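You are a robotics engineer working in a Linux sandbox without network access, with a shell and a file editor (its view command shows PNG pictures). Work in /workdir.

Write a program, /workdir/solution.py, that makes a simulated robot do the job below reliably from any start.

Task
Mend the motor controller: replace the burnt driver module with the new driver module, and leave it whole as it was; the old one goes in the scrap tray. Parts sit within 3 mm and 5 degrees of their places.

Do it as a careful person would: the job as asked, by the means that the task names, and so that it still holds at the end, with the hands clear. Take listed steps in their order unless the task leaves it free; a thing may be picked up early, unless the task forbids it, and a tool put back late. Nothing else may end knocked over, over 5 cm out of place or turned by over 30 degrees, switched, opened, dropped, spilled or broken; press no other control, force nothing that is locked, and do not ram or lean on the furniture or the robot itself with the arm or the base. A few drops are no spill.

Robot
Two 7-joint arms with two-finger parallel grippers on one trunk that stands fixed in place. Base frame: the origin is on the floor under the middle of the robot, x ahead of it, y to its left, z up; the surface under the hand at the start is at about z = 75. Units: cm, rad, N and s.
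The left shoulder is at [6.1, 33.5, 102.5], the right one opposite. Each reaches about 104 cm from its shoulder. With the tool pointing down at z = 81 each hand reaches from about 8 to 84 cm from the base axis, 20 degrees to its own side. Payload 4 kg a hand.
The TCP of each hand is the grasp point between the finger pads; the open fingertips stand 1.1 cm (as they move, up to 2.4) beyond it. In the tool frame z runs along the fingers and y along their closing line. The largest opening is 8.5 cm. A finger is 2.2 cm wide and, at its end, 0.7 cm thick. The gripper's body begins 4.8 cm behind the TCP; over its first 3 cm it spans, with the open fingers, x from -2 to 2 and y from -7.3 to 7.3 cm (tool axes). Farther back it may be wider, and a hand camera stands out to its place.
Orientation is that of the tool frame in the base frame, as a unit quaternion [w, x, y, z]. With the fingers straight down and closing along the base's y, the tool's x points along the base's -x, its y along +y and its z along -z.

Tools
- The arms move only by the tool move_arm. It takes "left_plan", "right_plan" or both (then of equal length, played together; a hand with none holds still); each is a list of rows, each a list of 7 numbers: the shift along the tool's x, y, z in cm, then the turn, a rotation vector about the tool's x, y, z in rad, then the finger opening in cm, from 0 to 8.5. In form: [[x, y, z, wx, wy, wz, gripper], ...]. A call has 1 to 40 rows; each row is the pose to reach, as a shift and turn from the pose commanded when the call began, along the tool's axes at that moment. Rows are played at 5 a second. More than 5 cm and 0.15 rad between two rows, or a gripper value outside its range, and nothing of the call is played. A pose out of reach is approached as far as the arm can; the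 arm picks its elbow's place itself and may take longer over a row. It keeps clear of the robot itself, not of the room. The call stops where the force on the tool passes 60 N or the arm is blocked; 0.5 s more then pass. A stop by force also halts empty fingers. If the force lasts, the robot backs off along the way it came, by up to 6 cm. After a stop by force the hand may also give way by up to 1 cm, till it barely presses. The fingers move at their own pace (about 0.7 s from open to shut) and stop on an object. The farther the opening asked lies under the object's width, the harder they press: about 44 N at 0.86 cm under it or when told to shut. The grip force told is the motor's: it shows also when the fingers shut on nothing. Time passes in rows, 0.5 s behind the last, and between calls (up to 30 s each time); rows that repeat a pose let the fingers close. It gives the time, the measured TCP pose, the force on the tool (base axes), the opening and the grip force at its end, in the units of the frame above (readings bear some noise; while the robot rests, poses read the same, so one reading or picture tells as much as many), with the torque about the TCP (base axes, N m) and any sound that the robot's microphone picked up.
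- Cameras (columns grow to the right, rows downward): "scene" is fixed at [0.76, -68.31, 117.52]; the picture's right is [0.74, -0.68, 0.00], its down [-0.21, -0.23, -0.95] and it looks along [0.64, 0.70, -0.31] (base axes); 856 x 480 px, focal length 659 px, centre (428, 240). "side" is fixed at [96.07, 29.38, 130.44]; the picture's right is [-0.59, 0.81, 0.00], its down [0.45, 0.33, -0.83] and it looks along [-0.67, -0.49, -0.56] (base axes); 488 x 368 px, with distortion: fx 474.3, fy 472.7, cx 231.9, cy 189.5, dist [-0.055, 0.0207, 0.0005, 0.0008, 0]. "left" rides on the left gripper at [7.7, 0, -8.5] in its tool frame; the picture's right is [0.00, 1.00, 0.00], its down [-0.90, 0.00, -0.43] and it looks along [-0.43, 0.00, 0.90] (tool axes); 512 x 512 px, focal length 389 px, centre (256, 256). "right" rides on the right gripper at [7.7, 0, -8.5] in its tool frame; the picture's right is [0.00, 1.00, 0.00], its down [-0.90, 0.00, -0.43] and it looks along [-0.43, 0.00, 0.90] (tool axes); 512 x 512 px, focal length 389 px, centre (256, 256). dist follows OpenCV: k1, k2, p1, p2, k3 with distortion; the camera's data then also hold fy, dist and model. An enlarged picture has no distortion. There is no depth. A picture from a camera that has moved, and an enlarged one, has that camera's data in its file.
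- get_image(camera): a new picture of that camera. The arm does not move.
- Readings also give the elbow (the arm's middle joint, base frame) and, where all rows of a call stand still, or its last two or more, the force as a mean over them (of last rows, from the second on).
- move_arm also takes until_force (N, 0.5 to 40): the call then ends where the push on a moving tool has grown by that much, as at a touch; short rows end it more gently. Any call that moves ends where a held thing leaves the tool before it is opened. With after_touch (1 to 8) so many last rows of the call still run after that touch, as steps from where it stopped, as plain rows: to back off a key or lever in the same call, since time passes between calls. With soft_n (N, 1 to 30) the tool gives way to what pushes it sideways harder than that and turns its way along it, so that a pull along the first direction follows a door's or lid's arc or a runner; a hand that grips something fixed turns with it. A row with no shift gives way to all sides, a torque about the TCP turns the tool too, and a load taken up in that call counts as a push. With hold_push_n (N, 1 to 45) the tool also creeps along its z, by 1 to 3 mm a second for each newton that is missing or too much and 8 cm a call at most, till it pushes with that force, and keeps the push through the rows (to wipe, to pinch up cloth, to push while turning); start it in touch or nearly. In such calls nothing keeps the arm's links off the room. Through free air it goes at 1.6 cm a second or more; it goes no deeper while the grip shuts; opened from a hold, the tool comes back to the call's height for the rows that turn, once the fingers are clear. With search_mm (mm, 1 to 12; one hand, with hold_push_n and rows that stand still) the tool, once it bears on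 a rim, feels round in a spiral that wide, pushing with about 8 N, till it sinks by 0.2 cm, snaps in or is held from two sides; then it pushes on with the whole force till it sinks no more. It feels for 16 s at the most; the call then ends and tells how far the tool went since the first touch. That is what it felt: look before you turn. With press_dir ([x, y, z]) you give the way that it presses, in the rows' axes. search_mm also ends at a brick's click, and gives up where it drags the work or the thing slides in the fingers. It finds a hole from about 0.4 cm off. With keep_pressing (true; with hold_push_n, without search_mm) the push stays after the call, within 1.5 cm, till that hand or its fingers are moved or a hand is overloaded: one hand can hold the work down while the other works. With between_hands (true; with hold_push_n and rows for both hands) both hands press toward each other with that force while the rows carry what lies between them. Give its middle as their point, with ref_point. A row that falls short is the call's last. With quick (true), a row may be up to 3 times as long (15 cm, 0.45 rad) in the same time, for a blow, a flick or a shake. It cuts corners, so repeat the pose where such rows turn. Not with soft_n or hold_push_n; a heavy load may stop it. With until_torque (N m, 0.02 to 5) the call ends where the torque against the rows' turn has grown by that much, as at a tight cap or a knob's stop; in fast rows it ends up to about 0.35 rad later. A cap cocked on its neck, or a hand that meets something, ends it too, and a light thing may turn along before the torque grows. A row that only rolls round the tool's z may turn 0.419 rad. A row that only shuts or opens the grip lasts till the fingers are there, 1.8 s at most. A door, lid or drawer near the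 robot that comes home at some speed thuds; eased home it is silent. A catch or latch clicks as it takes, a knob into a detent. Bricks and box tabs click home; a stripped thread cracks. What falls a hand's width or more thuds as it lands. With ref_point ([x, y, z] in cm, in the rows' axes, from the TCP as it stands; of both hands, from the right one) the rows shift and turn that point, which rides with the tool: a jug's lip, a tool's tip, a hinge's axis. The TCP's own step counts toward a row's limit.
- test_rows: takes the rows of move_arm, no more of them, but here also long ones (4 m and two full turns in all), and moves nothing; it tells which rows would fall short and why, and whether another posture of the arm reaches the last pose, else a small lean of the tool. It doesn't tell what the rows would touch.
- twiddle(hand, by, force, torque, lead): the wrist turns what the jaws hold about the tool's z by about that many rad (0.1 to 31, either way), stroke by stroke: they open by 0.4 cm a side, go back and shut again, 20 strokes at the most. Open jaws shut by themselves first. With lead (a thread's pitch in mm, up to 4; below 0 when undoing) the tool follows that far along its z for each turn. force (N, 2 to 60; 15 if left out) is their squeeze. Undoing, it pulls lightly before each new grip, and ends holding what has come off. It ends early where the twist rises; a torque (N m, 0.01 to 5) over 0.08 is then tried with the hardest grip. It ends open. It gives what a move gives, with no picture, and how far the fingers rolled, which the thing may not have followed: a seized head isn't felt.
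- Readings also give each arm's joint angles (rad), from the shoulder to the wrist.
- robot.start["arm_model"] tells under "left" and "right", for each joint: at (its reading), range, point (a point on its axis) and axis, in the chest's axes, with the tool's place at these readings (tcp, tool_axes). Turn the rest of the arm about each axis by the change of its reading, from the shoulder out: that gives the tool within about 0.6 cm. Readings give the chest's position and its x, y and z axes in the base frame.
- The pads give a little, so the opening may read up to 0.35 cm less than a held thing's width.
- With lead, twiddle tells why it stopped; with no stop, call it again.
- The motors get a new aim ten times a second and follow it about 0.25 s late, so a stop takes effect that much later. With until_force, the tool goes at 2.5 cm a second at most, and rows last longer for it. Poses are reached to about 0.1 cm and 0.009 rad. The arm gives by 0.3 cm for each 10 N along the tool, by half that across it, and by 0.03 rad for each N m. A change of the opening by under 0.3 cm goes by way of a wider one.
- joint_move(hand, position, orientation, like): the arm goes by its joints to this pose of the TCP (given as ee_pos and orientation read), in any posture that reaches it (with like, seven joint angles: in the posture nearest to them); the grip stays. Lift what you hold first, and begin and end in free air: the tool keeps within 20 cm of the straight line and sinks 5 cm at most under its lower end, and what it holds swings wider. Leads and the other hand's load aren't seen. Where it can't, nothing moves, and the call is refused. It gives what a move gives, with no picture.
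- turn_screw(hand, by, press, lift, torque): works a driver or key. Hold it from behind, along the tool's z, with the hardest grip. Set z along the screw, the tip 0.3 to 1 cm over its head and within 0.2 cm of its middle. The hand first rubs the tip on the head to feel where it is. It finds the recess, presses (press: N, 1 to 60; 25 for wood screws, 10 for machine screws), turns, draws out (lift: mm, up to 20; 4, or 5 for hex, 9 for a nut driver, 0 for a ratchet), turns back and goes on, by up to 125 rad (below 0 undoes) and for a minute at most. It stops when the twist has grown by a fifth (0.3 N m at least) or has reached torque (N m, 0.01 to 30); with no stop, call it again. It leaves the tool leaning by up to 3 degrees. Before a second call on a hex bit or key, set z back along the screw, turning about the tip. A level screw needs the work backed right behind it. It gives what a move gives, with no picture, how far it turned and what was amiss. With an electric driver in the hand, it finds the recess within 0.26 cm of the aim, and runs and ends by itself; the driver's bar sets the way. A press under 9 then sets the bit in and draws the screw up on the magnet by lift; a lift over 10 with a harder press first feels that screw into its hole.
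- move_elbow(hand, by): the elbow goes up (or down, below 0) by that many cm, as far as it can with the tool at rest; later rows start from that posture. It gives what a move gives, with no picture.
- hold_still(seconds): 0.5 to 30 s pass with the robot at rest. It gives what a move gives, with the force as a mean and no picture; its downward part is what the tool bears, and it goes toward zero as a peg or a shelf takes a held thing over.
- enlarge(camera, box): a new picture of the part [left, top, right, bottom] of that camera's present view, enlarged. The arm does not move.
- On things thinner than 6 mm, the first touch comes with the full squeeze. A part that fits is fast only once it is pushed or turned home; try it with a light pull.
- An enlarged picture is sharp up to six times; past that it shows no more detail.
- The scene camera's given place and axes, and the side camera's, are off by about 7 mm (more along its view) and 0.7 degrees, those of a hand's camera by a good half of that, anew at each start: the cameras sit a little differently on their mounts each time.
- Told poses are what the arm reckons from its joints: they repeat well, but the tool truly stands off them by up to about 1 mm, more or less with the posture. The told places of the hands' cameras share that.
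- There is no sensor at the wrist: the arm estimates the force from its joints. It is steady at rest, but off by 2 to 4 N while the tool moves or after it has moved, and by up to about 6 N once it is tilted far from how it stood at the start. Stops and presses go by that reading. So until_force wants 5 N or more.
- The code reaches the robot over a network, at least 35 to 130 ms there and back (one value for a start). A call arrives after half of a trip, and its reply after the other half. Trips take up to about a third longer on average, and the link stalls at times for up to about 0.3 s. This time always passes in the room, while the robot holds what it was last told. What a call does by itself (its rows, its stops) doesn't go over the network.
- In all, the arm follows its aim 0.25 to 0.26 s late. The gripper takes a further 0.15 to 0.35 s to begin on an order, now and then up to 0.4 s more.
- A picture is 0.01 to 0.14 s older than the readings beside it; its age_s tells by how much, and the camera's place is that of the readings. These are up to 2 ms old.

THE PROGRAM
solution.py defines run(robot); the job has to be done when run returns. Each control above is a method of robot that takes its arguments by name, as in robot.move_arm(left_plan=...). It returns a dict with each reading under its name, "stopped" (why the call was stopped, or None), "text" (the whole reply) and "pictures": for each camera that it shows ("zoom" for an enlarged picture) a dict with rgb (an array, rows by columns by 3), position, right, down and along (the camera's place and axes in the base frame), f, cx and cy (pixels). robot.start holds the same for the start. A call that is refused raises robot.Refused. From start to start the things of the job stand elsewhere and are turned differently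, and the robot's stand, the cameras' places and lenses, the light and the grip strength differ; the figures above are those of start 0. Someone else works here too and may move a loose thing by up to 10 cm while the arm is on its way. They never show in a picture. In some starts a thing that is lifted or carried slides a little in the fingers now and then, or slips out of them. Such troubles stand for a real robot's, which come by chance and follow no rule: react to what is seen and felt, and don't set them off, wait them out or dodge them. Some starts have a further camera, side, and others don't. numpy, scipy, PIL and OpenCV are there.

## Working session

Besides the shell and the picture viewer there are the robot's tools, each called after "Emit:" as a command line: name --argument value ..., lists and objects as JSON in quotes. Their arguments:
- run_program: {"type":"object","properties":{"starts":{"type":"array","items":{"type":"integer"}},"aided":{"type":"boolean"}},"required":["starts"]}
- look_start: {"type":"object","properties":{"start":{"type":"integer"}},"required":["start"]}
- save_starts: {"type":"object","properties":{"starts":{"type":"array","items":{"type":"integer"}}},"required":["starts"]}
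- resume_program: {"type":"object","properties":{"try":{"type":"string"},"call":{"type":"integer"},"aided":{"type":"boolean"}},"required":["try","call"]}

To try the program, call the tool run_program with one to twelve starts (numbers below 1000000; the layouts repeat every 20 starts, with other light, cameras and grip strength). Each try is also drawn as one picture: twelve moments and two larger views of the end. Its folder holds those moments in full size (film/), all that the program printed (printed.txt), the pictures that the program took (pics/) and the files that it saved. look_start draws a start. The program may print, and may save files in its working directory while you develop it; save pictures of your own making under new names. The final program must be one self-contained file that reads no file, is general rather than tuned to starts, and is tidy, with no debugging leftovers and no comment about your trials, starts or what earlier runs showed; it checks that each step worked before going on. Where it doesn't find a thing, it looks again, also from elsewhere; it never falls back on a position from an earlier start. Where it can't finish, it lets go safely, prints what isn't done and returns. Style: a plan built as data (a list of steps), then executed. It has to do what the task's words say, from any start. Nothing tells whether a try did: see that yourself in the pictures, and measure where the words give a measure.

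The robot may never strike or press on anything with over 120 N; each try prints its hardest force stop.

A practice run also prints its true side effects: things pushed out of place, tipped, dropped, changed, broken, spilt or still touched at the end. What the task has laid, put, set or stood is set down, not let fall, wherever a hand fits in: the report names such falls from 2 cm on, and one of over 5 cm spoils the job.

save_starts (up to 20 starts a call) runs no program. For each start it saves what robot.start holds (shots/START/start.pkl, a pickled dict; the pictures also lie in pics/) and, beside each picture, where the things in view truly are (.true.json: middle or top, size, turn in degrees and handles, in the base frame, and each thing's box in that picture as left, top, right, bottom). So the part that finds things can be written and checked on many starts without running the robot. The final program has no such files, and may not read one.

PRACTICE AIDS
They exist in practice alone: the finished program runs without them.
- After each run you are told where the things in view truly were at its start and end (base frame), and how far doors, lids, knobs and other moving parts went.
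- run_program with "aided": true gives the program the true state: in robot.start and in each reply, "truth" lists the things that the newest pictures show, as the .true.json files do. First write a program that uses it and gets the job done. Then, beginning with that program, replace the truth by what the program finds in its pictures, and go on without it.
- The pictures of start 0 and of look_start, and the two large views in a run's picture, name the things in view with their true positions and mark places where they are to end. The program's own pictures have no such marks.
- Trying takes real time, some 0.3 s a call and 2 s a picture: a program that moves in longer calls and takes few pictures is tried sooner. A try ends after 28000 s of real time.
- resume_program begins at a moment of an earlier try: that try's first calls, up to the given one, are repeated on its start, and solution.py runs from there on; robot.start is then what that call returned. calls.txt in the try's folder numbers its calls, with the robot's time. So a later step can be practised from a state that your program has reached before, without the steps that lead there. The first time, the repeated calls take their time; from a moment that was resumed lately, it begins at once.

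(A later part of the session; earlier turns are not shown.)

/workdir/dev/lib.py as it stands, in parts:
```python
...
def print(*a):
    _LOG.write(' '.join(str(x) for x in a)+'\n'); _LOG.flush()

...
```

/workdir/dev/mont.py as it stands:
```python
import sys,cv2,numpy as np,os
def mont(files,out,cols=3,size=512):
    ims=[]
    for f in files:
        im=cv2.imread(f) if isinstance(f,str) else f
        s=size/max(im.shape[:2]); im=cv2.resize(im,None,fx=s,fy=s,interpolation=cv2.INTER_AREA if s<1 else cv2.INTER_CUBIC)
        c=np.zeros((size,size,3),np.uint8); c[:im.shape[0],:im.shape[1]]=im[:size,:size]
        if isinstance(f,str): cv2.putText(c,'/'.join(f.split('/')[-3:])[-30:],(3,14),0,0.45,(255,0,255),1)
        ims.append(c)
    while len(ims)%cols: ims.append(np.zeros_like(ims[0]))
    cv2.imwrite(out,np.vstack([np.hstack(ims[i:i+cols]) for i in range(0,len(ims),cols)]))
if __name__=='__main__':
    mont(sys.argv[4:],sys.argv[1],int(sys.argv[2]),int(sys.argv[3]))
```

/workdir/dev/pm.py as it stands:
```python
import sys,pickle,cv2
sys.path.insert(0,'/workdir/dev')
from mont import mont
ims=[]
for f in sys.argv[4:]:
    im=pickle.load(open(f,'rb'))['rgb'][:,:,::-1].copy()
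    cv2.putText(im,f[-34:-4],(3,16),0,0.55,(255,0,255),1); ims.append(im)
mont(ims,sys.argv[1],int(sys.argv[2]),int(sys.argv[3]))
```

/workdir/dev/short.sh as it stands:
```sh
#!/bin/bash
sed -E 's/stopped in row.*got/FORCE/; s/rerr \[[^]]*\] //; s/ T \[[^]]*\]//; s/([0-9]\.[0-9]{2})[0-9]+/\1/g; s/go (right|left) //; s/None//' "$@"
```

Emit:
run_program --starts '[2,3,4,5,7,8,9,10,11,12,13,14]' --aided true

```text
start 2: the program ran to its end; ended at 236 s after 153 calls; force stops 0; side effects: none; picture: runs/007_start2/film.png
truly, at the start (base frame, cm): heat sink middle [61.5, 3.5, 79.7], turned -90.0 degrees; new driver module middle [55.8, -20.7, 75.9], turned 154.0 degrees; clear guard middle [61.5, 3.5, 79.1], turned -90.0 degrees; burnt driver module middle [61.5, 3.5, 77.8], turned -90.0 degrees; scrap top [61.8, 21.0, 75.4], turned -105.0 degrees; scrap tray middle [61.8, 21.0, 76.0], turned -105.0 degrees; module pad middle [62.0, -10.0, 75.3], turned -90.0 degrees; motor controller middle [61.5, 3.5, 77.5], turned -90.0 degrees
truly, at the end (base frame, cm): heat sink middle [61.5, 3.5, 78.5], turned -90.0 degrees; new driver module middle [50.4, -19.1, 75.9], turned 153.0 degrees; clear guard middle [61.4, 3.5, 79.1], turned -90.0 degrees; burnt driver module middle [61.7, 20.9, 76.3], turned -90.0 degrees; scrap top [61.8, 21.0, 75.4], turned -105.0 degrees; scrap tray middle [61.8, 21.0, 76.0], turned -105.0 degrees
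truly, parts that move: extractor rotor turns from 0 (shut) to 360 (open) degrees: 0 at the start, 0 to 0 on the way, 0 at the end

start 3: the program crashed; ended at 92 s after 66 calls; force stops 0; side effects: none; picture: runs/007_start3/film.png
truly, at the start (base frame, cm): heat sink middle [56.5, 8.5, 79.7], turned -90.0 degrees; new driver module middle [43.9, 2.3, 75.9], turned -1.0 degrees; clear guard middle [56.5, 8.5, 79.1], turned -90.0 degrees; burnt driver module middle [56.5, 8.5, 77.8], turned -90.0 degrees; scrap top [54.6, 22.9, 75.4], turned -80.0 degrees; module pad middle [57.0, -5.0, 75.3], turned -90.0 degrees; scrap tray middle [54.6, 22.9, 76.0], turned -80.0 degrees; solder wire dispenser middle [68.5, -32.8, 75.8], turned 2.0 degrees; motor controller middle [56.5, 8.5, 77.5], turned -90.0 degrees; magnifying glass middle [77.0, 30.0, 75.9], turned -160.0 degrees; controller board middle [77.0, -20.0, 75.8], turned -83.0 degrees; black needle probe middle [70.9, 63.6, 78.3], turned -90.0 degrees; sensor board middle [77.0, -33.0, 75.6], turned -96.0 degrees; knurled nut middle [77.0, 57.0, 75.7], turned -90.0 degrees; cross screwdriver middle [79.0, -1.5, 76.5], turned -175.0 degrees; antistatic brush middle [87.2, -9.0, 75.6], turned -172.0 degrees
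truly, at the end (base frame, cm): heat sink middle [63.6, -16.5, 76.0], turned -90.0 degrees; new driver module middle [43.9, 2.3, 75.9], turned -1.0 degrees; clear guard middle [44.5, -10.6, 77.2], turned -90.0 degrees; burnt driver module middle [56.5, 8.5, 77.8], turned -90.0 degrees; scrap top [54.6, 22.9, 75.4], turned -80.0 degrees; scrap tray middle [54.6, 22.9, 76.0], turned -80.0 degrees; motor controller middle [56.5, 8.5, 77.5], turned -90.0 degrees; magnifying glass middle [77.0, 30.0, 75.9], turned -160.0 degrees; solder wire dispenser middle [68.5, -32.8, 75.8], turned 2.0 degrees; debug plug middle [71.0, 57.0, 76.2], turned -90.0 degrees
truly, parts that move: extractor rotor turns from 0 (shut) to 360 (open) degrees: 0 at the start, 0 to 0 on the way, 0 at the end
Traceback (most recent call last):
  File "solution.py", line 145, in run
    pick('left','burnt driver module','o',2.0,3.0,84.5); put('left','burnt driver module','o',up(P('scrap tray'),78.3),84.5)
    ~~~~^^^^^^^^^^^^^^^^^^^^^^^^^^^^^^^^^^^^^^^^^^^^^^^
  File "solution.py", line 108, in pick
    pic=b.shot(h,f'{tag}_pre{k}'); b.zoom(h,pic,p,w*1.3,f'{tag}_prez{k}')
                                   ~~~~~~^^^^^^^^^^^^^^^^^^^^^^^^^^^^^^^^
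  File "solution.py", line 71, in zoom
    r=s.r.enlarge(camera=cam,box=box); z=r['pictures']['zoom']; s.save(name,z); return z
Refused: -26 is not a number from 0 to 512

start 4: the program ran to its end; ended at 222 s after 150 calls; force stops 0; side effects: none; picture: runs/007_start4/film.png
truly, at the start (base frame, cm): heat sink middle [46.5, -1.5, 79.7], turned -90.0 degrees; new driver module middle [33.2, -8.5, 75.9], turned 121.0 degrees; clear guard middle [46.5, -1.5, 79.1], turned -90.0 degrees; burnt driver module middle [46.5, -1.5, 77.8], turned -90.0 degrees; scrap top [38.1, 13.9, 75.4], turned -116.0 degrees; scrap tray middle [38.1, 13.9, 76.0], turned -116.0 degrees; magnifying glass middle [67.0, 20.0, 75.9], turned -160.0 degrees; module pad middle [47.0, -15.0, 75.3], turned -90.0 degrees; motor controller middle [46.5, -1.5, 77.5], turned -90.0 degrees; debug plug middle [61.0, 47.0, 76.2], turned -90.0 degrees; knurled nut middle [67.0, 47.0, 75.7], turned -90.0 degrees; cross screwdriver middle [69.0, -11.5, 76.5], turned -175.0 degrees; controller board middle [67.0, -30.0, 75.8], turned -83.0 degrees; probe holder middle [63.0, 59.0, 76.9], turned -90.0 degrees; nest screw middle [72.0, 53.6, 76.2], turned -90.0 degrees
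truly, at the end (base frame, cm): heat sink middle [53.7, -19.0, 76.0], turned -91.0 degrees; new driver module middle [46.3, -1.5, 78.2], turned -90.0 degrees; clear guard middle [46.3, -1.4, 79.1], turned -90.0 degrees; burnt driver module middle [38.0, 13.8, 76.3], turned -90.0 degrees; scrap top [38.1, 13.9, 75.4], turned -116.0 degrees; solder wire dispenser middle [58.5, -42.8, 75.8], turned 2.0 degrees; scrap tray middle [38.1, 13.9, 76.0], turned -116.0 degrees; module pad middle [47.0, -15.0, 75.3], turned -90.0 degrees; sensor board middle [67.0, -43.0, 75.6], turned -96.0 degrees; controller board middle [67.0, -30.0, 75.8], turned -83.0 degrees; magnifying glass middle [67.0, 20.0, 75.9], turned -160.0 degrees
truly, parts that move: extractor rotor turns from 0 (shut) to 360 (open) degrees: 0 at the start, 0 to 0 on the way, 0 at the end

start 5: the program ran to its end; ended at 223 s after 148 calls; force stops 0; side effects: none; picture: runs/007_start5/film.png
truly, at the start (base frame, cm): heat sink middle [51.5, -1.5, 79.7], turned -90.0 degrees; new driver module middle [40.6, -9.8, 75.9], turned -106.0 degrees; clear guard middle [51.5, -1.5, 79.1], turned -90.0 degrees; burnt driver module middle [51.5, -1.5, 77.8], turned -90.0 degrees; scrap top [46.3, 14.3, 75.4], turned -115.0 degrees; module pad middle [52.0, -15.0, 75.3], turned -90.0 degrees; scrap tray middle [46.3, 14.3, 76.0], turned -115.0 degrees; magnifying glass middle [72.0, 20.0, 75.9], turned -160.0 degrees; motor controller middle [51.5, -1.5, 77.5], turned -90.0 degrees; controller board middle [72.0, -30.0, 75.8], turned -83.0 degrees; solder wire dispenser middle [63.5, -42.8, 75.8], turned 2.0 degrees; cross screwdriver middle [74.0, -11.5, 76.5], turned -175.0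 degrees; debug plug middle [66.0, 47.0, 76.2], turned -90.0 degrees; sensor board middle [72.0, -43.0, 75.6], turned -96.0 degrees; antistatic brush middle [82.2, -19.0, 75.6], turned -172.0 degrees; knurled nut middle [72.0, 47.0, 75.7], turned -90.0 degrees
truly, at the end (base frame, cm): heat sink middle [51.4, -1.5, 79.7], turned -90.0 degrees; new driver module middle [51.4, -1.5, 77.8], turned -90.0 degrees; clear guard middle [51.4, -1.5, 79.1], turned -90.0 degrees; burnt driver module middle [46.3, 14.3, 76.3], turned -90.0 degrees; scrap top [46.3, 14.3, 75.4], turned -115.0 degrees; solder wire dispenser middle [63.5, -42.8, 75.8], turned 2.0 degrees; scrap tray middle [46.3, 14.3, 76.0], turned -115.0 degrees; module pad middle [52.0, -15.0, 75.3], turned -90.0 degrees
truly, parts that move: extractor rotor turns from 0 (shut) to 360 (open) degrees: 0 at the start, 0 to 0 on the way, 0 at the end; fume extractor switch turns from -12 (shut) to 12 (open) degrees: -12 at the start, -12 to -12 on the way, -12 at the end

start 7: the program ran to its end; ended at 187 s after 149 calls; force stops 9, the hardest at 80 N; side effects: none; picture: runs/007_start7/film.png
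truly, at the start (base frame, cm): heat sink middle [51.5, -11.5, 79.7], turned -90.0 degrees; new driver module middle [69.8, -15.2, 75.9], turned -8.0 degrees; clear guard middle [51.5, -11.5, 79.1], turned -90.0 degrees; burnt driver module middle [51.5, -11.5, 77.8], turned -90.0 degrees; scrap top [46.8, 3.5, 75.4], turned -83.0 degrees; module pad middle [52.0, -25.0, 75.3], turned -90.0 degrees; scrap tray middle [46.8, 3.5, 76.0], turned -83.0 degrees; magnifying glass middle [72.0, 10.0, 75.9], turned -160.0 degrees; controller board middle [72.0, -40.0, 75.8], turned -83.0 degrees; solder wire dispenser middle [63.5, -52.8, 75.8], turned 2.0 degrees; motor controller middle [51.5, -11.5, 77.5], turned -90.0 degrees; debug plug middle [66.0, 37.0, 76.2], turned -90.0 degrees; cross screwdriver middle [74.0, -21.5, 76.5], turned -175.0 degrees; black needle probe middle [65.9, 43.6, 78.3], turned -90.0 degrees; sensor board middle [72.0, -53.0, 75.6], turned -96.0 degrees; knurled nut middle [72.0, 37.0, 75.7], turned -90.0 degrees
truly, at the end (base frame, cm): heat sink middle [47.1, -10.6, 79.7], turned -99.0 degrees; new driver module middle [53.8, -11.7, 77.0], turned 4.0 degrees; clear guard middle [47.1, -10.6, 79.1], turned -99.0 degrees; burnt driver module middle [47.1, -10.6, 77.8], turned -99.0 degrees; scrap top [46.8, 3.5, 75.4], turned -83.0 degrees; module pad middle [52.0, -25.0, 75.3], turned -90.0 degrees; black needle probe middle [65.9, 43.6, 78.3], turned -90.0 degrees; yellow needle probe middle [65.9, 47.2, 78.3], turned -90.0 degrees; red needle probe middle [65.9, 50.8, 78.3], turned -90.0 degrees; debug plug middle [66.0, 37.0, 76.2], turned -90.0 degrees; white needle probe middle [65.9, 54.4, 78.3], turned -90.0 degrees; green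 needle probe middle [70.1, 43.6, 78.3], turned -90.0 degrees; yellow needle probe middle [70.1, 47.2, 78.3], turned -90.0 degrees; solder wire dispenser middle [63.5, -52.8, 75.8], turned 2.0 degrees; probe holder middle [68.0, 49.0, 76.9], turned -90.0 degrees; motor controller middle [47.1, -10.6, 77.5], turned -99.0 degrees

start 8: the program ran to its end; ended at 230 s after 152 calls; force stops 0; side effects: none; picture: runs/007_start8/film.png
truly, at the start (base frame, cm): heat sink middle [56.5, -11.5, 79.7], turned -90.0 degrees; new driver module middle [65.0, -28.2, 75.9], turned -105.0 degrees; clear guard middle [56.5, -11.5, 79.1], turned -90.0 degrees; burnt driver module middle [56.5, -11.5, 77.8], turned -90.0 degrees; scrap top [50.0, 2.6, 75.4], turned -98.0 degrees; scrap tray middle [50.0, 2.6, 76.0], turned -98.0 degrees; module pad middle [57.0, -25.0, 75.3], turned -90.0 degrees; motor controller middle [56.5, -11.5, 77.5], turned -90.0 degrees; magnifying glass middle [77.0, 10.0, 75.9], turned -160.0 degrees; debug plug middle [71.0, 37.0, 76.2], turned -90.0 degrees; controller board middle [77.0, -40.0, 75.8], turned -83.0 degrees; cross screwdriver middle [79.0, -21.5, 76.5], turned -175.0 degrees; solder wire dispenser middle [68.5, -52.8, 75.8], turned 2.0 degrees; knurled nut middle [77.0, 37.0, 75.7], turned -90.0 degrees
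truly, at the end (base frame, cm): heat sink middle [56.4, -11.5, 78.5], turned -90.0 degrees; new driver module middle [59.8, -33.0, 75.9], turned -104.0 degrees; clear guard middle [56.4, -11.5, 79.1], turned -90.0 degrees; burnt driver module middle [50.0, 2.5, 76.3], turned -90.0 degrees; scrap top [50.0, 2.6, 75.4], turned -98.0 degrees; module pad middle [57.0, -25.0, 75.3], turned -90.0 degrees; motor controller middle [56.4, -11.5, 77.5], turned -90.0 degrees; solder wire dispenser middle [68.5, -52.8, 75.8], turned 2.0 degrees

start 9: the program ran to its end; ended at 222 s after 145 calls; force stops 0; side effects: none; picture: runs/007_start9/film.png
truly, at the start (base frame, cm): heat sink middle [61.5, -1.5, 79.7], turned -90.0 degrees; new driver module middle [59.6, -16.7, 76.2], turned 75.0 degrees; clear guard middle [61.5, -1.5, 79.1], turned -90.0 degrees; burnt driver module middle [61.5, -1.5, 77.8], turned -90.0 degrees; scrap top [58.3, 17.7, 75.4], turned -70.0 degrees; module pad middle [63.3, -16.7, 75.3], turned -83.0 degrees; scrap tray middle [58.3, 17.7, 76.0], turned -70.0 degrees; motor controller middle [61.5, -1.5, 77.5], turned -90.0 degrees; solder wire dispenser middle [73.5, -42.8, 75.8], turned 2.0 degrees; controller board middle [82.0, -30.0, 75.8], turned -83.0 degrees
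truly, at the end (base frame, cm): heat sink middle [61.3, -1.5, 78.5], turned -90.0 degrees; new driver module middle [59.4, -16.7, 76.5], turned 75.0 degrees; clear guard middle [61.3, -1.5, 79.1], turned -90.0 degrees; burnt driver module middle [58.5, 17.7, 76.3], turned -90.0 degrees; scrap top [58.3, 17.7, 75.4], turned -70.0 degrees; scrap tray middle [58.3, 17.7, 76.0], turned -70.0 degrees

start 10: the program ran to its end; ended at 219 s after 145 calls; force stops 0; side effects: none; picture: runs/007_start10/film.png
truly, at the start (base frame, cm): heat sink middle [46.5, -1.5, 79.7], turned -90.0 degrees; new driver module middle [49.5, -22.9, 75.9], turned -76.0 degrees; clear guard middle [46.5, -1.5, 79.1], turned -90.0 degrees; burnt driver module middle [46.5, -1.5, 77.8], turned -90.0 degrees; scrap top [45.3, 14.3, 75.4], turned -59.0 degrees; scrap tray middle [45.3, 14.3, 76.0], turned -59.0 degrees; module pad middle [47.0, -15.0, 75.3], turned -90.0 degrees; magnifying glass middle [67.0, 20.0, 75.9], turned -160.0 degrees; motor controller middle [46.5, -1.5, 77.5], turned -90.0 degrees; debug plug middle [61.0, 47.0, 76.2], turned -90.0 degrees; knurled nut middle [67.0, 47.0, 75.7], turned -90.0 degrees; cross screwdriver middle [69.0, -11.5, 76.5], turned -175.0 degrees; controller board middle [67.0, -30.0, 75.8], turned -83.0 degrees; knurled nut middle [73.0, 47.0, 75.7], turned -90.0 degrees; solder wire dispenser middle [58.5, -42.8, 75.8], turned 2.0 degrees
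truly, at the end (base frame, cm): heat sink middle [46.5, -1.5, 78.5], turned -90.0 degrees; new driver module middle [54.8, -22.8, 75.9], turned -77.0 degrees; clear guard middle [46.5, -1.5, 79.1], turned -90.0 degrees; burnt driver module middle [45.3, 14.3, 76.3], turned -90.0 degrees; scrap top [45.3, 14.3, 75.4], turned -59.0 degrees; solder wire dispenser middle [58.5, -42.8, 75.8], turned 2.0 degrees; debug plug middle [61.0, 47.0, 76.2], turned -90.0 degrees; scrap tray middle [45.3, 14.3, 76.0], turned -59.0 degrees; module pad middle [47.0, -15.0, 75.3], turned -90.0 degrees; sensor board middle [67.0, -43.0, 75.6], turned -96.0 degrees; probe holder middle [63.0, 59.0, 76.9], turned -90.0 degrees; controller board middle [67.0, -30.0, 75.8], turned -83.0 degrees; magnifying glass middle [67.0, 20.0, 75.9], turned -160.0 degrees

start 11: the program ran to its end; ended at 215 s after 155 calls; force stops 0; side effects: none; picture: runs/007_start11/film.png
truly, at the start (base frame, cm): heat sink middle [46.5, -6.5, 79.7], turned -90.0 degrees; new driver module middle [58.1, -9.1, 75.9], turned -82.0 degrees; clear guard middle [46.5, -6.5, 79.1], turned -90.0 degrees; burnt driver module middle [46.5, -6.5, 77.8], turned -90.0 degrees; scrap top [44.9, 12.2, 75.4], turned -98.0 degrees; module pad middle [47.0, -20.0, 75.3], turned -90.0 degrees; scrap tray middle [44.9, 12.2, 76.0], turned -98.0 degrees; motor controller middle [46.5, -6.5, 77.5], turned -90.0 degrees; controller board middle [67.0, -35.0, 75.8], turned -83.0 degrees; cross screwdriver middle [69.0, -16.5, 76.5], turned -175.0 degrees; magnifying glass middle [67.0, 15.0, 75.9], turned -160.0 degrees; solder wire dispenser middle [58.5, -47.8, 75.8], turned 2.0 degrees;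 antistatic brush middle [77.2, -24.0, 75.6], turned -172.0 degrees; sensor board middle [67.0, -48.0, 75.6], turned -96.0 degrees
truly, at the end (base frame, cm): heat sink middle [46.4, -6.5, 79.7], turned -90.0 degrees; new driver module middle [46.4, -6.4, 77.8], turned -90.0 degrees; clear guard middle [46.4, -6.5, 79.1], turned -90.0 degrees; burnt driver module middle [45.0, 12.3, 76.3], turned -90.0 degrees; scrap top [44.9, 12.2, 75.4], turned -98.0 degrees; black needle probe middle [60.9, 48.6, 78.3], turned -90.0 degrees; yellow needle probe middle [60.9, 52.2, 78.3], turned -90.0 degrees; module pad middle [47.0, -20.0, 75.3], turned -90.0 degrees; debug plug middle [61.0, 42.0, 76.2], turned -90.0 degrees; solder wire dispenser middle [58.5, -47.8, 75.8], turned 2.0 degrees; red needle probe middle [60.9, 55.8, 78.3], turned -90.0 degrees; green needle probe middle [65.1, 48.6, 78.3], turned -90.0 degrees; yellow needle probe middle [65.1, 52.2, 78.3], turned -90.0 degrees; white needle probe middle [60.9, 59.4, 78.3], turned -90.0 degrees; probe holder middle [63.0, 54.0, 76.9], turned -90.0 degrees; red needle probe middle [65.1, 55.8, 78.3], turned -90.0 degrees

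start 12: the program ran to its end; ended at 212 s after 148 calls; force stops 0; side effects: none; picture: runs/007_start12/film.png
truly, at the start (base frame, cm): heat sink middle [46.5, -6.5, 79.7], turned -90.0 degrees; new driver module middle [58.6, -8.5, 75.9], turned -175.0 degrees; clear guard middle [46.5, -6.5, 79.1], turned -90.0 degrees; burnt driver module middle [46.5, -6.5, 77.8], turned -90.0 degrees; scrap top [47.1, 8.7, 75.4], turned -107.0 degrees; module pad middle [47.0, -20.0, 75.3], turned -90.0 degrees; scrap tray middle [47.1, 8.7, 76.0], turned -107.0 degrees; motor controller middle [46.5, -6.5, 77.5], turned -90.0 degrees; controller board middle [67.0, -35.0, 75.8], turned -83.0 degrees; solder wire dispenser middle [58.5, -47.8, 75.8], turned 2.0 degrees; magnifying glass middle [67.0, 15.0, 75.9], turned -160.0 degrees; cross screwdriver middle [69.0, -16.5, 76.5], turned -175.0 degrees; sensor board middle [67.0, -48.0, 75.6], turned -96.0 degrees; antistatic brush middle [77.2, -24.0, 75.6], turned -172.0 degrees
truly, at the end (base frame, cm): heat sink middle [46.4, -6.4, 79.7], turned -90.0 degrees; new driver module middle [46.4, -6.4, 77.8], turned -90.0 degrees; clear guard middle [46.4, -6.4, 79.1], turned -90.0 degrees; burnt driver module middle [47.0, 8.7, 76.3], turned -90.0 degrees; scrap top [47.1, 8.7, 75.4], turned -107.0 degrees; debug plug middle [61.0, 42.0, 76.2], turned -90.0 degrees; module pad middle [47.0, -20.0, 75.3], turned -90.0 degrees; solder wire dispenser middle [58.5, -47.8, 75.8], turned 2.0 degrees; controller board middle [67.0, -35.0, 75.8], turned -83.0 degrees; sensor board middle [67.0, -48.0, 75.6], turned -96.0 degrees; scrap tray middle [47.1, 8.7, 76.0], turned -107.0 degrees

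start 13: the program ran to its end; ended at 216 s after 149 calls; force stops 0; side effects: none; picture: runs/007_start13/film.png
truly, at the start (base frame, cm): heat sink middle [46.5, 8.5, 79.7], turned -90.0 degrees; new driver module middle [32.9, 0.2, 75.9], turned -108.0 degrees; clear guard middle [46.5, 8.5, 79.1], turned -90.0 degrees; burnt driver module middle [46.5, 8.5, 77.8], turned -90.0 degrees; scrap top [44.5, 26.7, 75.4], turned -91.0 degrees; scrap tray middle [44.5, 26.7, 76.0], turned -91.0 degrees; module pad middle [47.0, -5.0, 75.3], turned -90.0 degrees; magnifying glass middle [67.0, 30.0, 75.9], turned -160.0 degrees; motor controller middle [46.5, 8.5, 77.5], turned -90.0 degrees; cross screwdriver middle [69.0, -1.5, 76.5], turned -175.0 degrees; knurled nut middle [67.0, 57.0, 75.7], turned -90.0 degrees
truly, at the end (base frame, cm): heat sink middle [46.4, 8.5, 78.5], turned -89.0 degrees; new driver module middle [37.4, 4.1, 75.9], turned -107.0 degrees; clear guard middle [46.4, 8.5, 79.1], turned -90.0 degrees; burnt driver module middle [44.5, 26.6, 76.3], turned -90.0 degrees; scrap top [44.5, 26.7, 75.4], turned -91.0 degrees; scrap tray middle [44.5, 26.7, 76.0], turned -91.0 degrees; solder wire dispenser middle [58.5, -32.8, 75.8], turned 2.0 degrees; magnifying glass middle [67.0, 30.0, 75.9], turned -160.0 degrees; sensor board middle [67.0, -33.0, 75.6], turned -96.0 degrees; motor controller middle [46.4, 8.5, 77.5], turned -90.0 degrees
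truly, parts that move: extractor rotor turns from 0 (shut) to 360 (open) degrees: 0 at the start, 0 to 0 on the way, 0 at the end; fume extractor switch turns from -12 (shut) to 12 (open) degrees: -12 at the start, -12 to -12 on the way, -12 at the end

start 14: the program crashed; ended at 174 s after 133 calls; force stops 1, the hardest at 87 N; side effects: none; picture: runs/007_start14/film.png
truly, at the start (base frame, cm): heat sink middle [46.5, -11.5, 79.7], turned -90.0 degrees; new driver module middle [56.5, -35.0, 75.9], turned 15.0 degrees; clear guard middle [46.5, -11.5, 79.1], turned -90.0 degrees; burnt driver module middle [46.5, -11.5, 77.8], turned -90.0 degrees; scrap top [49.7, 5.8, 75.4], turned -87.0 degrees; module pad middle [47.0, -25.0, 75.3], turned -90.0 degrees; solder wire dispenser middle [58.5, -52.8, 75.8], turned 2.0 degrees; controller board middle [67.0, -40.0, 75.8], turned -83.0 degrees; scrap tray middle [49.7, 5.8, 76.0], turned -87.0 degrees; sensor board middle [67.0, -53.0, 75.6], turned -96.0 degrees; motor controller middle [46.5, -11.5, 77.5], turned -90.0 degrees; cross screwdriver middle [69.0, -21.5, 76.5], turned -175.0 degrees; fume extractor switch middle [80.3, -56.3, 88.3], turned to -12.0 degrees (shut -12.0, open 12.0); magnifying glass middle [67.0, 10.0, 75.9], turned -160.0 degrees; antistatic brush middle [77.2, -29.0, 75.6], turned -172.0 degrees; extractor rotor middle [82.8, -52.0, 81.5], turned to 0.0 degrees (shut 0.0, open 360.0)
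truly, at the end (base frame, cm): heat sink middle [45.8, -9.6, 79.7], turned -91.0 degrees; new driver module middle [56.1, -39.9, 75.9], turned 26.0 degrees; clear guard middle [49.7, 11.3, 78.9], turned -87.0 degrees; burnt driver module middle [45.8, -9.6, 77.8], turned -91.0 degrees; scrap top [49.7, 5.8, 75.4], turned -87.0 degrees; motor controller middle [45.8, -9.5, 77.5], turned -91.0 degrees; scrap tray middle [49.7, 5.8, 76.0], turned -87.0 degrees; module pad middle [47.0, -25.0, 75.3], turned -90.0 degrees; magnifying glass middle [67.0, 10.0, 75.9], turned -160.0 degrees; cross screwdriver middle [69.0, -21.5, 76.5], turned -175.0 degrees; black needle probe middle [60.9, 43.6, 78.3], turned -90.0 degrees; yellow needle probe middle [60.9, 47.2, 78.3], turned -90.0 degrees; red needle probe middle [60.9, 50.8, 78.3], turned -90.0 degrees; debug plug middle [61.0, 37.0, 76.2], turned -90.0 degrees; white needle probe middle [60.9, 54.4, 78.3], turned -90.0 degrees; green needle probe middle [65.1, 43.6, 78.3], turned -90.0 degrees
truly, parts that move: fume extractor switch turns from -12 (shut) to 12 (open) degrees: -12 at the start, -12 to -12 on the way, -12 at the end; extractor rotor turns from 0 (shut) to 360 (open) degrees: 0 at the start, 0 to 0 on the way, 0 at the end
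Traceback (most recent call last):
  File "solution.py", line 149, in run
    pick('right','clear guard','g2',1.4,5.6,86); put('right','clear guard','g2',up(P('motor controller'),80.5),86,12)
    ~~~~^^^^^^^^^^^^^^^^^^^^^^^^^^^^^^^^^^^^^^^
  File "solution.py", line 108, in pick
    pic=b.shot(h,f'{tag}_pre{k}'); b.zoom(h,pic,p,w*1.3,f'{tag}_prez{k}')
                                   ~~~~~~^^^^^^^^^^^^^^^^^^^^^^^^^^^^^^^^
  File "solution.py", line 71, in zoom
    r=s.r.enlarge(camera=cam,box=box); z=r['pictures']['zoom']; s.save(name,z); return z
Refused: 577 is not a number from 0 to 512
```

```bash
cd /workdir; for s in 2 8 10 13; do echo == $s; dev/short.sh runs/007_start$s/log.txt | grep -m1 -B3 -A1 "new driver"; done; echo == 4; dev/short.sh runs/007_start4/log.txt | grep -B2 -E "new driver|heat sink \[53.[0-9], -1" | tail -32; echo; for s in 3 7 14; do echo == $s; grep -m2 -B2 SHORT runs/007_start$s/log.txt | cut -c1-420; done
```

```text
== 2
[ 38.  40. 105.] g 8.5 -> [37.87, 39.91, 105.11] F [1.5, 1.2, -3.4] gap 8.48 0.1  135.9
[ 55.8 -20.7  87. ] g 8.5 -> [56.08, -20.76, 86.95] F [1.6, -0.3, 0.6] gap 8.48 0.1  140.5
[ 55.8 -20.7  79.9] g 4.6 -> [56.01, -20.73, 79.86] F [2.2, 0.4, 0.1] gap 4.6 0.1  141.9
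        * new driver module [50.6, -19.2, 75.9] 153.0 0
[ 55.8 -20.7  77.9] g 4.6 -> [56.03, -20.76, 77.83] F [2.3, -0.4, 0.5] gap 4.6 0.1  143.3
== 8
[ 38.  40. 105.] g 8.5 -> [38.02, 40.08, 104.87] F [-0.8, 0.7, 0.0] gap 8.51 0.0  130.5
[ 65.  -28.2  87. ] g 8.5 -> [65.01, -28.22, 86.85] F [-0.8, 0.4, 0.3] gap 8.51 0.0  133.5
[ 65.  -28.2  79.9] g 4.6 -> [64.96, -28.16, 79.78] F [0.6, -0.6, 0.2] gap 4.6 0.1  135.1
        * new driver module [61.1, -31.7, 75.9] -105.0 0
[ 65.  -28.2  77.9] g 4.6 -> [64.99, -28.2, 77.79] F [0.8, -0.6, 0.3] gap 4.6 0.0  136.5
== 10
[ 38.  40. 105.] g 8.5 -> [37.97, 40.05, 104.96] F [-1.8, 0.3, 0.0] gap 8.48 0.0  127.1
[ 49.5 -22.9  87. ] g 8.5 -> [49.5, -22.88, 87.04] F [-0.7, 1.0, 0.1] gap 8.48 0.0  130.5
[ 49.5 -22.9  79.9] g 4.6 -> [49.43, -22.93, 79.89] F [-0.3, -1.2, 0.4] gap 4.6 0.1  132.0
        * new driver module [54.2, -22.8, 75.9] -76.0 0
[ 49.5 -22.9  77.9] g 4.6 -> [49.53, -22.89, 77.91] F [-1.1, -0.1, -1.8] gap 4.6 0.0  134.1
== 13
[ 38.  40. 105.] g 8.5 -> [37.92, 40.06, 104.92] F [-0.2, -1.1, 0.2] gap 8.51 0.1  123.2
[32.9  0.2 87. ] g 8.5 -> [33.02, 0.26, 86.99] F [0.4, -0.8, -0.6] gap 8.51 0.1  126.9
[32.9  0.2 79.9] g 4.6 -> [33.03, 0.28, 79.88] F [0.8, 0.7, -0.4] gap 4.61 0.1  128.1
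        * new driver module [37.4, 4.1, 75.9] -107.0 0
[32.9  0.2 77.9] g 4.6 -> [33.03, 0.29, 77.93] F [0.4, 0.6, -1.6] gap 4.61 0.0  129.5
== 4
[33.09 -8.61 77.84] g 2.0 -> [33.2, -8.48, 77.89] F [-1.0, 0.8, 0.2] gap 2.99 38.9  137.9
[33.2 -8.5 79.4] g 2.0 -> [33.34, -8.37, 79.44] F [-1.4, 0.8, 1.0] gap 2.99 38.7  139.6
        * new driver module [33.4, -8.4, 77.4] 121.0 0
[33.2 -8.5 84.5] g 2.0 -> [33.32, -8.39, 84.55] F [-0.3, 1.7, -0.1] gap 2.99 39.5  140.9
        * new driver module [33.4, -8.4, 82.6] 121.0 0
[46.3 -1.4 84.5] g 2.0 -> [46.38, -1.27, 84.58] F [-0.8, 0.7, 0.3] gap 2.99 38.7  145.8
        * new driver module [46.4, -1.2, 82.6] -90.0 0
[46.3 -1.4 81.8] g 2.0 -> [46.39, -1.31, 81.87] F [-0.2, 0.6, -1.0] gap 2.99 39.1  147.4
        * new driver module [46.4, -1.3, 79.9] -90.0 0
[46.2 -1.5 81.8] g 2.0 -> [46.32, -1.42, 81.89] F [-0.3, 2.0, 0.7] gap 2.99 39.5  148.6
[46.2 -1.5 79. ] g 2.0 -> [46.29, -1.4, 80.21] F [-0.9, -0.4, 2.0] gap 2.99 39.4 FORCE 154.8
        * new driver module [46.3, -1.3, 78.2] -90.0 0
[46.2  -1.5  80.21] g 4.6 -> [46.28, -1.4, 80.21] F [0.1, 1.4, 0.4] gap 4.55 0.0  156.0
        * new driver module [46.3, -1.5, 78.2] -90.0 14
--
        * heat sink [53.7, -20.4, 76.1] -91.0 0
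[ 53.5 -26.4  77.6] g 4.80 -> [53.54, -26.29, 77.51] F [-0.2, 1.6, 0.8] gap 4.84 0.0  163.7
        * heat sink [53.7, -19.0, 76.0] -91.0 0
--
[46.3 -1.4 83.3] g 2.2 -> [46.44, -1.28, 83.25] F [-0.4, 1.3, 1.3] gap 2.24 0.0  177.1
[46.3 -1.4 80.5] g 2.2 -> [46.39, -1.29, 81.48] F [-0.5, 0.1, 0.2] gap 2.24 0.0 FORCE 182.2
        * new driver module [46.3, -1.3, 78.2] -90.0 0
[46.3  -1.4  81.48] g 4.80 -> [46.39, -1.29, 81.48] F [0.2, 0.0, -0.3] gap 4.84 0.1  183.6
        * new driver module [46.3, -1.5, 78.2] -90.0 13

== 3
go left [56.5  8.5 88. ] g 8.5 -> [56.43, 8.54, 87.94] rerr [ 0.002 -0.002  0.   ] F [-2.4, 0.4, -0.1] T [0.07, -0.24, 0.13] gap 8.52 0.0 None 7.8
go left [56.5  8.5 88. ] g 8.5 -> [56.41, 8.54, 87.97] rerr [ 0.003  0.005 -2.686] F [-2.3, -1.4, 0.5] T [0.28, -0.21, 0.05] gap 8.52 0.0 None 9.4
    >> SHORT
go left [56.5 12.5 90. ] g 8.5 -> [56.45, 8.53, 87.93] rerr [ 0.298 -0.22  -1.275] F [-2.1, -0.1, 0.3] T [-0.08, -0.27, 0.16] gap 8.52 0.1 None 10.2
    >> SHORT
== 7
go right [ 51.5 -11.5  88. ] g 8.5 -> [51.56, -11.52, 88.01] rerr [-0.002  0.002 -0.002] F [0.1, -0.6, 1.2] T [-0.01, -0.02, -0.03] gap 8.53 0.1 None 27.7
go right [ 51.5 -11.5  88. ] g 8.5 -> [51.4, -11.41, 88.02] rerr [2.000e-03 3.000e-03 2.499e+00] F [1.4, 0.2, 0.6] T [0.17, 0.11, -0.07] gap 8.53 0.0 None 29.8
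    >> SHORT
go right [ 51.5 -15.5  90. ] g 8.5 -> [51.35, -11.55, 88.02] rerr [-0.311 -0.191  1.091] F [0.2, 0.5, 0.5] T [-0.04, 0.06, -0.19] gap 8.53 0.0 None 30.6
    >> SHORT
== 14
go right [ 46.5 -11.5  88. ] g 8.5 -> [46.48, -11.5, 87.98] rerr [ 0.     0.002 -0.004] F [0.5, -0.4, 2.9] T [-0.14, 0.09, -0.02] gap 8.53 0.1 None 26.8
go right [ 46.5 -11.5  88. ] g 8.5 -> [46.48, -11.51, 87.94] rerr [2.000e-03 8.000e-03 2.414e+00] F [-1.4, 0.8, 2.6] T [-0.19, -0.32, -0.05] gap 8.53 0.1 None 28.9
    >> SHORT
go right [ 46.5 -15.5  90. ] g 8.5 -> [46.39, -11.73, 88.05] rerr [-0.314 -0.18   0.998] F [-0.3, 0.4, 0.8] T [-0.12, 0.0, -0.02] gap 8.53 0.1 None 29.8
    >> SHORT
```

```bash
cd /workdir; cat > dev/slips.py <<'E'
import pickle,glob,numpy as np,sys
from scipy.spatial.transform import Rotation as Rot
N={'g1':'clear guard','s1':'heat sink','o':'burnt driver module','n':'new driver module','s2':'heat sink','g2':'clear guard'}
for d in sorted(glob.glob('runs/00[67]_*')):
    out=[]
    for t,n in N.items():
        h='left' if t=='o' else 'right'
        try: ps=[pickle.load(open(f'{d}/{t}_{k}.pkl','rb')) for k in('held','over')]
        except: continue
        o=[]
        for p in ps:
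            q=p['L'][h+'_orientation'];R=Rot.from_quat(q[1:]+q[:1]); o.append(R.inv().apply(np.subtract(p['T'][n]['centre'],p['L'][h+'_ee_pos'])))
        if np.linalg.norm(o[0])<4 and (np.linalg.norm(o[0]-o[1])>0.17 or abs(o[0][0])>0.3 or ps[1]['T'][n]['tilt']>1): out.append((t,np.round(o,1).tolist(),ps[1]['T'][n]['tilt']))
        if t=='g1': out.append(ps[0]['L'][h+'_gripper_force'])
    print(d,out)
E
python3 dev/slips.py; python3 -c "
import pickle
for s in (3,7,14,0):
    d=pickle.load(open(f'shots/{s}/start.pkl','rb')); print(d['left_joint angles'],d['right_joint angles'])"
python3 dev/pm.py /tmp/m1.png 4 400 runs/007_start{2,10,13,9}/right_survey.pkl runs/007_start{2,10,13,9}/n_pre0.pkl runs/007_start{2,10,13,9}/n_prez0.pkl  runs/007_start{2,10,13,9}/g2_pre0.pkl
```

```text
runs/006_start1 [24.6]
runs/006_start2 [33.0]
runs/006_start3 [38.7]
runs/006_start4 [37.8]
runs/006_start5 [37.0]
runs/006_start6 [19.5, ('n', [[-0.2, 0.1, 2.0], [-0.2, 0.1, 2.0]], 17)]
runs/007_start10 [28.8]
runs/007_start11 [34.7]
runs/007_start12 [25.4]
runs/007_start13 [21.9]
runs/007_start14 [0.1]
runs/007_start2 [31.8]
runs/007_start3 [37.7]
runs/007_start4 [38.2]
runs/007_start5 [36.6]
runs/007_start7 [1.4]
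runs/007_start8 [('g1', [[-0.1, 0.1, 1.4], [-0.1, 0.1, 1.9]], 0), 20.0]
runs/007_start9 [28.2]
[0.349, 0.379, 0.709, 1.6, -0.255, 1.258, -2.742] [-0.082, 0.538, -0.723, 1.34, 0.353, 1.391, 2.51]
[-0.068, 0.538, -0.714, 1.319, 0.346, 1.41, 2.513] [0.588, 0.508, 1.045, 1.454, -0.44, 1.429, -2.681]
[0.253, 0.461, -0.593, 1.159, 0.251, 1.59, 2.349] [0.688, 0.548, 1.384, 1.698, -0.55, 1.365, -2.353]
[0.101, 0.531, -0.489, 1.292, 0.244, 1.377, 2.562] [-0.927, 0.639, -1.616, 1.604, 0.637, 1.571, 2.44]
```

View /tmp/m1.png

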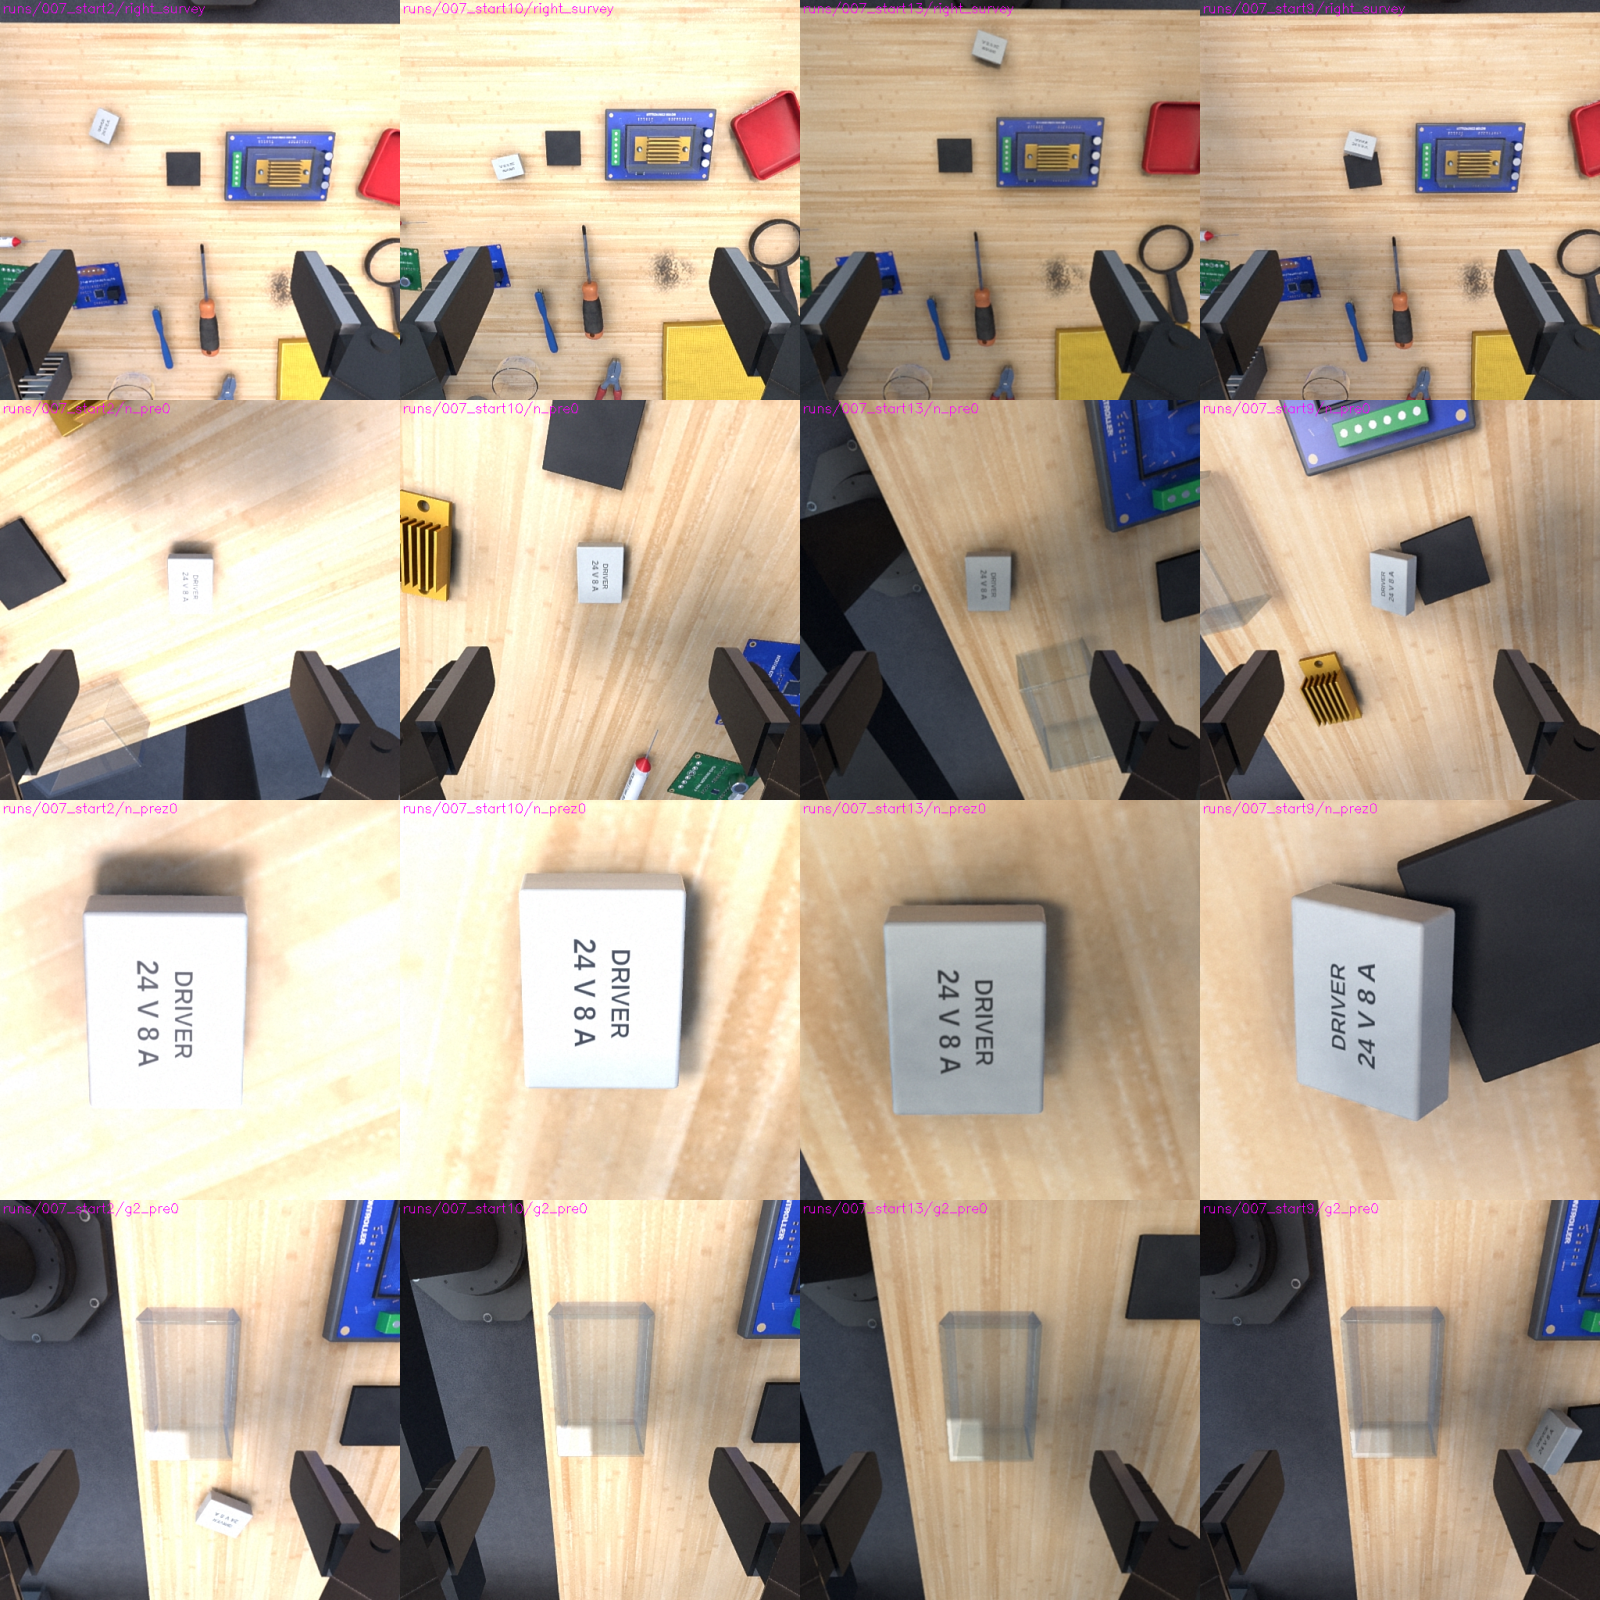

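```bash
cd /workdir; mkdir -p src; cat > dev/geo.py <<'E'
import pickle,glob,numpy as np,cv2,sys
from scipy.spatial.transform import Rotation as Rot
from scipy.optimize import least_squares
def told(p):
    T=np.eye(4); R=np.stack([p['right'],p['down'],p['along']],1); T[:3,:3]=Rot.from_matrix(R).as_matrix(); T[:3,3]=p['position']; return T
def ex(x):
    T=np.eye(4); T[:3,:3]=Rot.from_rotvec(x[3:6]).as_matrix(); T[:3,3]=x[:3]; return T
def pr(p,T,P):
    c=(np.asarray(P,float)-T[:3,3])@T[:3,:3]; return c[...,:2]/c[...,2:]*p['f']+[p['cx']-.5,p['cy']-.5]
def ctrl(c): return ex([c[0],c[1],76.9,0,0,-np.pi/2])
def tf(T,P): return np.asarray(P,float)@T[:3,:3].T+T[:3,3]
def rect(p,T,F,z,half=(8,5.5),s=80):
    xs=np.arange(-half[0],half[0],1/s); ys=np.arange(half[1],-half[1],-1/s)
    X,Y=np.meshgrid(xs,ys); uv=pr(p,T,tf(F,np.stack([X,Y,X*0+z],-1))).astype(np.float32)
    return cv2.remap(p['rgb'],uv[...,0],uv[...,1],cv2.INTER_CUBIC),xs,ys
def blob(p,T,F,c,r):
    G=F@ex([c[0],c[1],0,0,0,0])
    im,xs,ys=rect(p,T,G,c[2],(r+1.0,r+1.0),40); g=im[...,0].astype(float)
    tm=np.zeros((int(2*r*40+11),)*2,np.float32); k=tm.shape[0]//2; cv2.circle(tm,(k,k),int(r*40),1,-1)
    m=cv2.matchTemplate(g.astype(np.float32),tm,cv2.TM_CCOEFF_NORMED); j,i=np.unravel_index(m.argmax(),m.shape)
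    if m.max()<0.75: return None
    i+=k;j+=k
    X,Y=np.meshgrid(xs,ys); d=np.hypot(X-xs[i],Y-ys[j])
    hi=np.median(g[d<r*.6]); lo=np.median(g[(d>r+.06)&(d<r+.14)]); w=np.clip((g-lo)/(hi-lo)*2-.5,0,1)*(d<r+.1)
    return pr(p,T,tf(G,[(w*X).sum()/w.sum(),(w*Y).sum()/w.sum(),c[2]])),np.sqrt(w.sum()/np.pi)/40
if __name__=='__main__':
    LM=[[6.6,4.1,0],[6.6,-4.1,0],[-6.6,4.1,0],[-6.6,-4.1,0],[-6.1,0,2],[-6.1,2,2],[-6.1,-2,2]]; RR=[.28]*4+[.55]*3
    obs=[];sets=[]
    for d in sorted(glob.glob('runs/00[67]_*')):
        if d[-2:] in('t3','t7','14'): continue
        for h in('left','right'):
            sets.append((d,h))
            for k in range(4):
                p=pickle.load(open(f'{d}/{h}_cal{k}.pkl','rb')); F=ctrl(p['T']['motor controller']['centre']); T=told(p)
                for i,c in enumerate(LM):
                    if i<2 and 0: continue
                    b=blob(p,T,F,c,RR[i])
                    if b is not None: obs.append((len(sets)-1,i,T,F,b[0],b[1]))
    print(len(obs),len(sets))
    si=np.array([o[0] for o in obs]); li=np.array([o[1] for o in obs]); A=np.array([np.linalg.inv(o[2])@o[3] for o in obs]); U=np.array([o[4] for o in obs])
    def res(x):
        L=x[:21].reshape(7,3); H=np.array([np.linalg.inv(ex(v)) for v in x[22:].reshape(-1,6)])
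        c=np.einsum('nij,nj->ni',H[si]@A,np.c_[L[li],np.ones(len(li))])
        return (c[:,:2]/c[:,2:3]*x[21]+255.5-U).ravel()
    r=least_squares(res,np.r_[np.ravel(LM),388.9,np.zeros(6*len(sets))],loss='soft_l1',f_scale=0.7,x_scale='jac')
    np.set_printoptions(precision=3,suppress=True)
    print(r.x[:21].reshape(7,3),r.x[21]); print([np.round(np.median([o[5] for o in obs if o[1]==i]),3) for i in range(7)])
    e=np.linalg.norm(r.fun.reshape(-1,2),axis=1)
    for k,s in enumerate(sets[:14]): print(s,r.x[22+6*k:28+6*k],np.round(np.median(e[si==k]),2),(si==k).sum())
E
python3 dev/geo.py
```

```text
691 28
[[ 6.79   4.275  0.053]
 [ 6.83  -4.212  0.054]
 [-6.755  4.202  0.055]
 [-6.708 -4.28   0.057]
 [-6.124 -0.039  1.775]
 [-6.134  1.982  1.771]
 [-6.114 -2.06   1.774]] 385.4240928728085
[np.float64(0.27), np.float64(0.268), np.float64(0.267), np.float64(0.268), np.float64(0.502), np.float64(0.502), np.float64(0.501)]
('runs/006_start1', 'left') [-0.125  0.199  0.441  0.    -0.009 -0.007] 1.04 24
('runs/006_start1', 'right') [-0.623  0.243 -0.151 -0.01   0.006 -0.006] 0.78 25
('runs/006_start2', 'left') [-0.201  0.688 -0.155  0.003  0.005 -0.004] 0.74 21
('runs/006_start2', 'right') [ 0.667  0.359 -0.187  0.011 -0.001 -0.013] 0.84 28
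('runs/006_start4', 'left') [-0.076  0.049 -0.237 -0.001  0.003  0.002] 0.2 23
('runs/006_start4', 'right') [-0.424 -0.291 -0.263  0.008  0.003  0.003] 0.24 25
('runs/006_start5', 'left') [ 0.031 -0.196  0.109 -0.     0.003  0.   ] 1.48 25
('runs/006_start5', 'right') [-0.369  0.248 -0.472 -0.001 -0.001 -0.014] 0.59 26
('runs/006_start6', 'left') [ 0.114  0.56  -0.074 -0.001 -0.005 -0.007] 0.27 24
('runs/006_start6', 'right') [ 0.131 -0.321 -0.209 -0.005  0.009 -0.001] 0.6 28
('runs/007_start10', 'left') [ 0.053  0.024 -0.449 -0.005  0.003 -0.006] 0.26 23
('runs/007_start10', 'right') [-0.065  0.372  0.049 -0.004  0.    -0.006] 0.77 28
('runs/007_start11', 'left') [ 0.2   -0.459  0.846 -0.002 -0.001 -0.019] 1.03 24
('runs/007_start11', 'right') [-0.082  0.11   0.758  0.005  0.007 -0.006] 0.99 28
```

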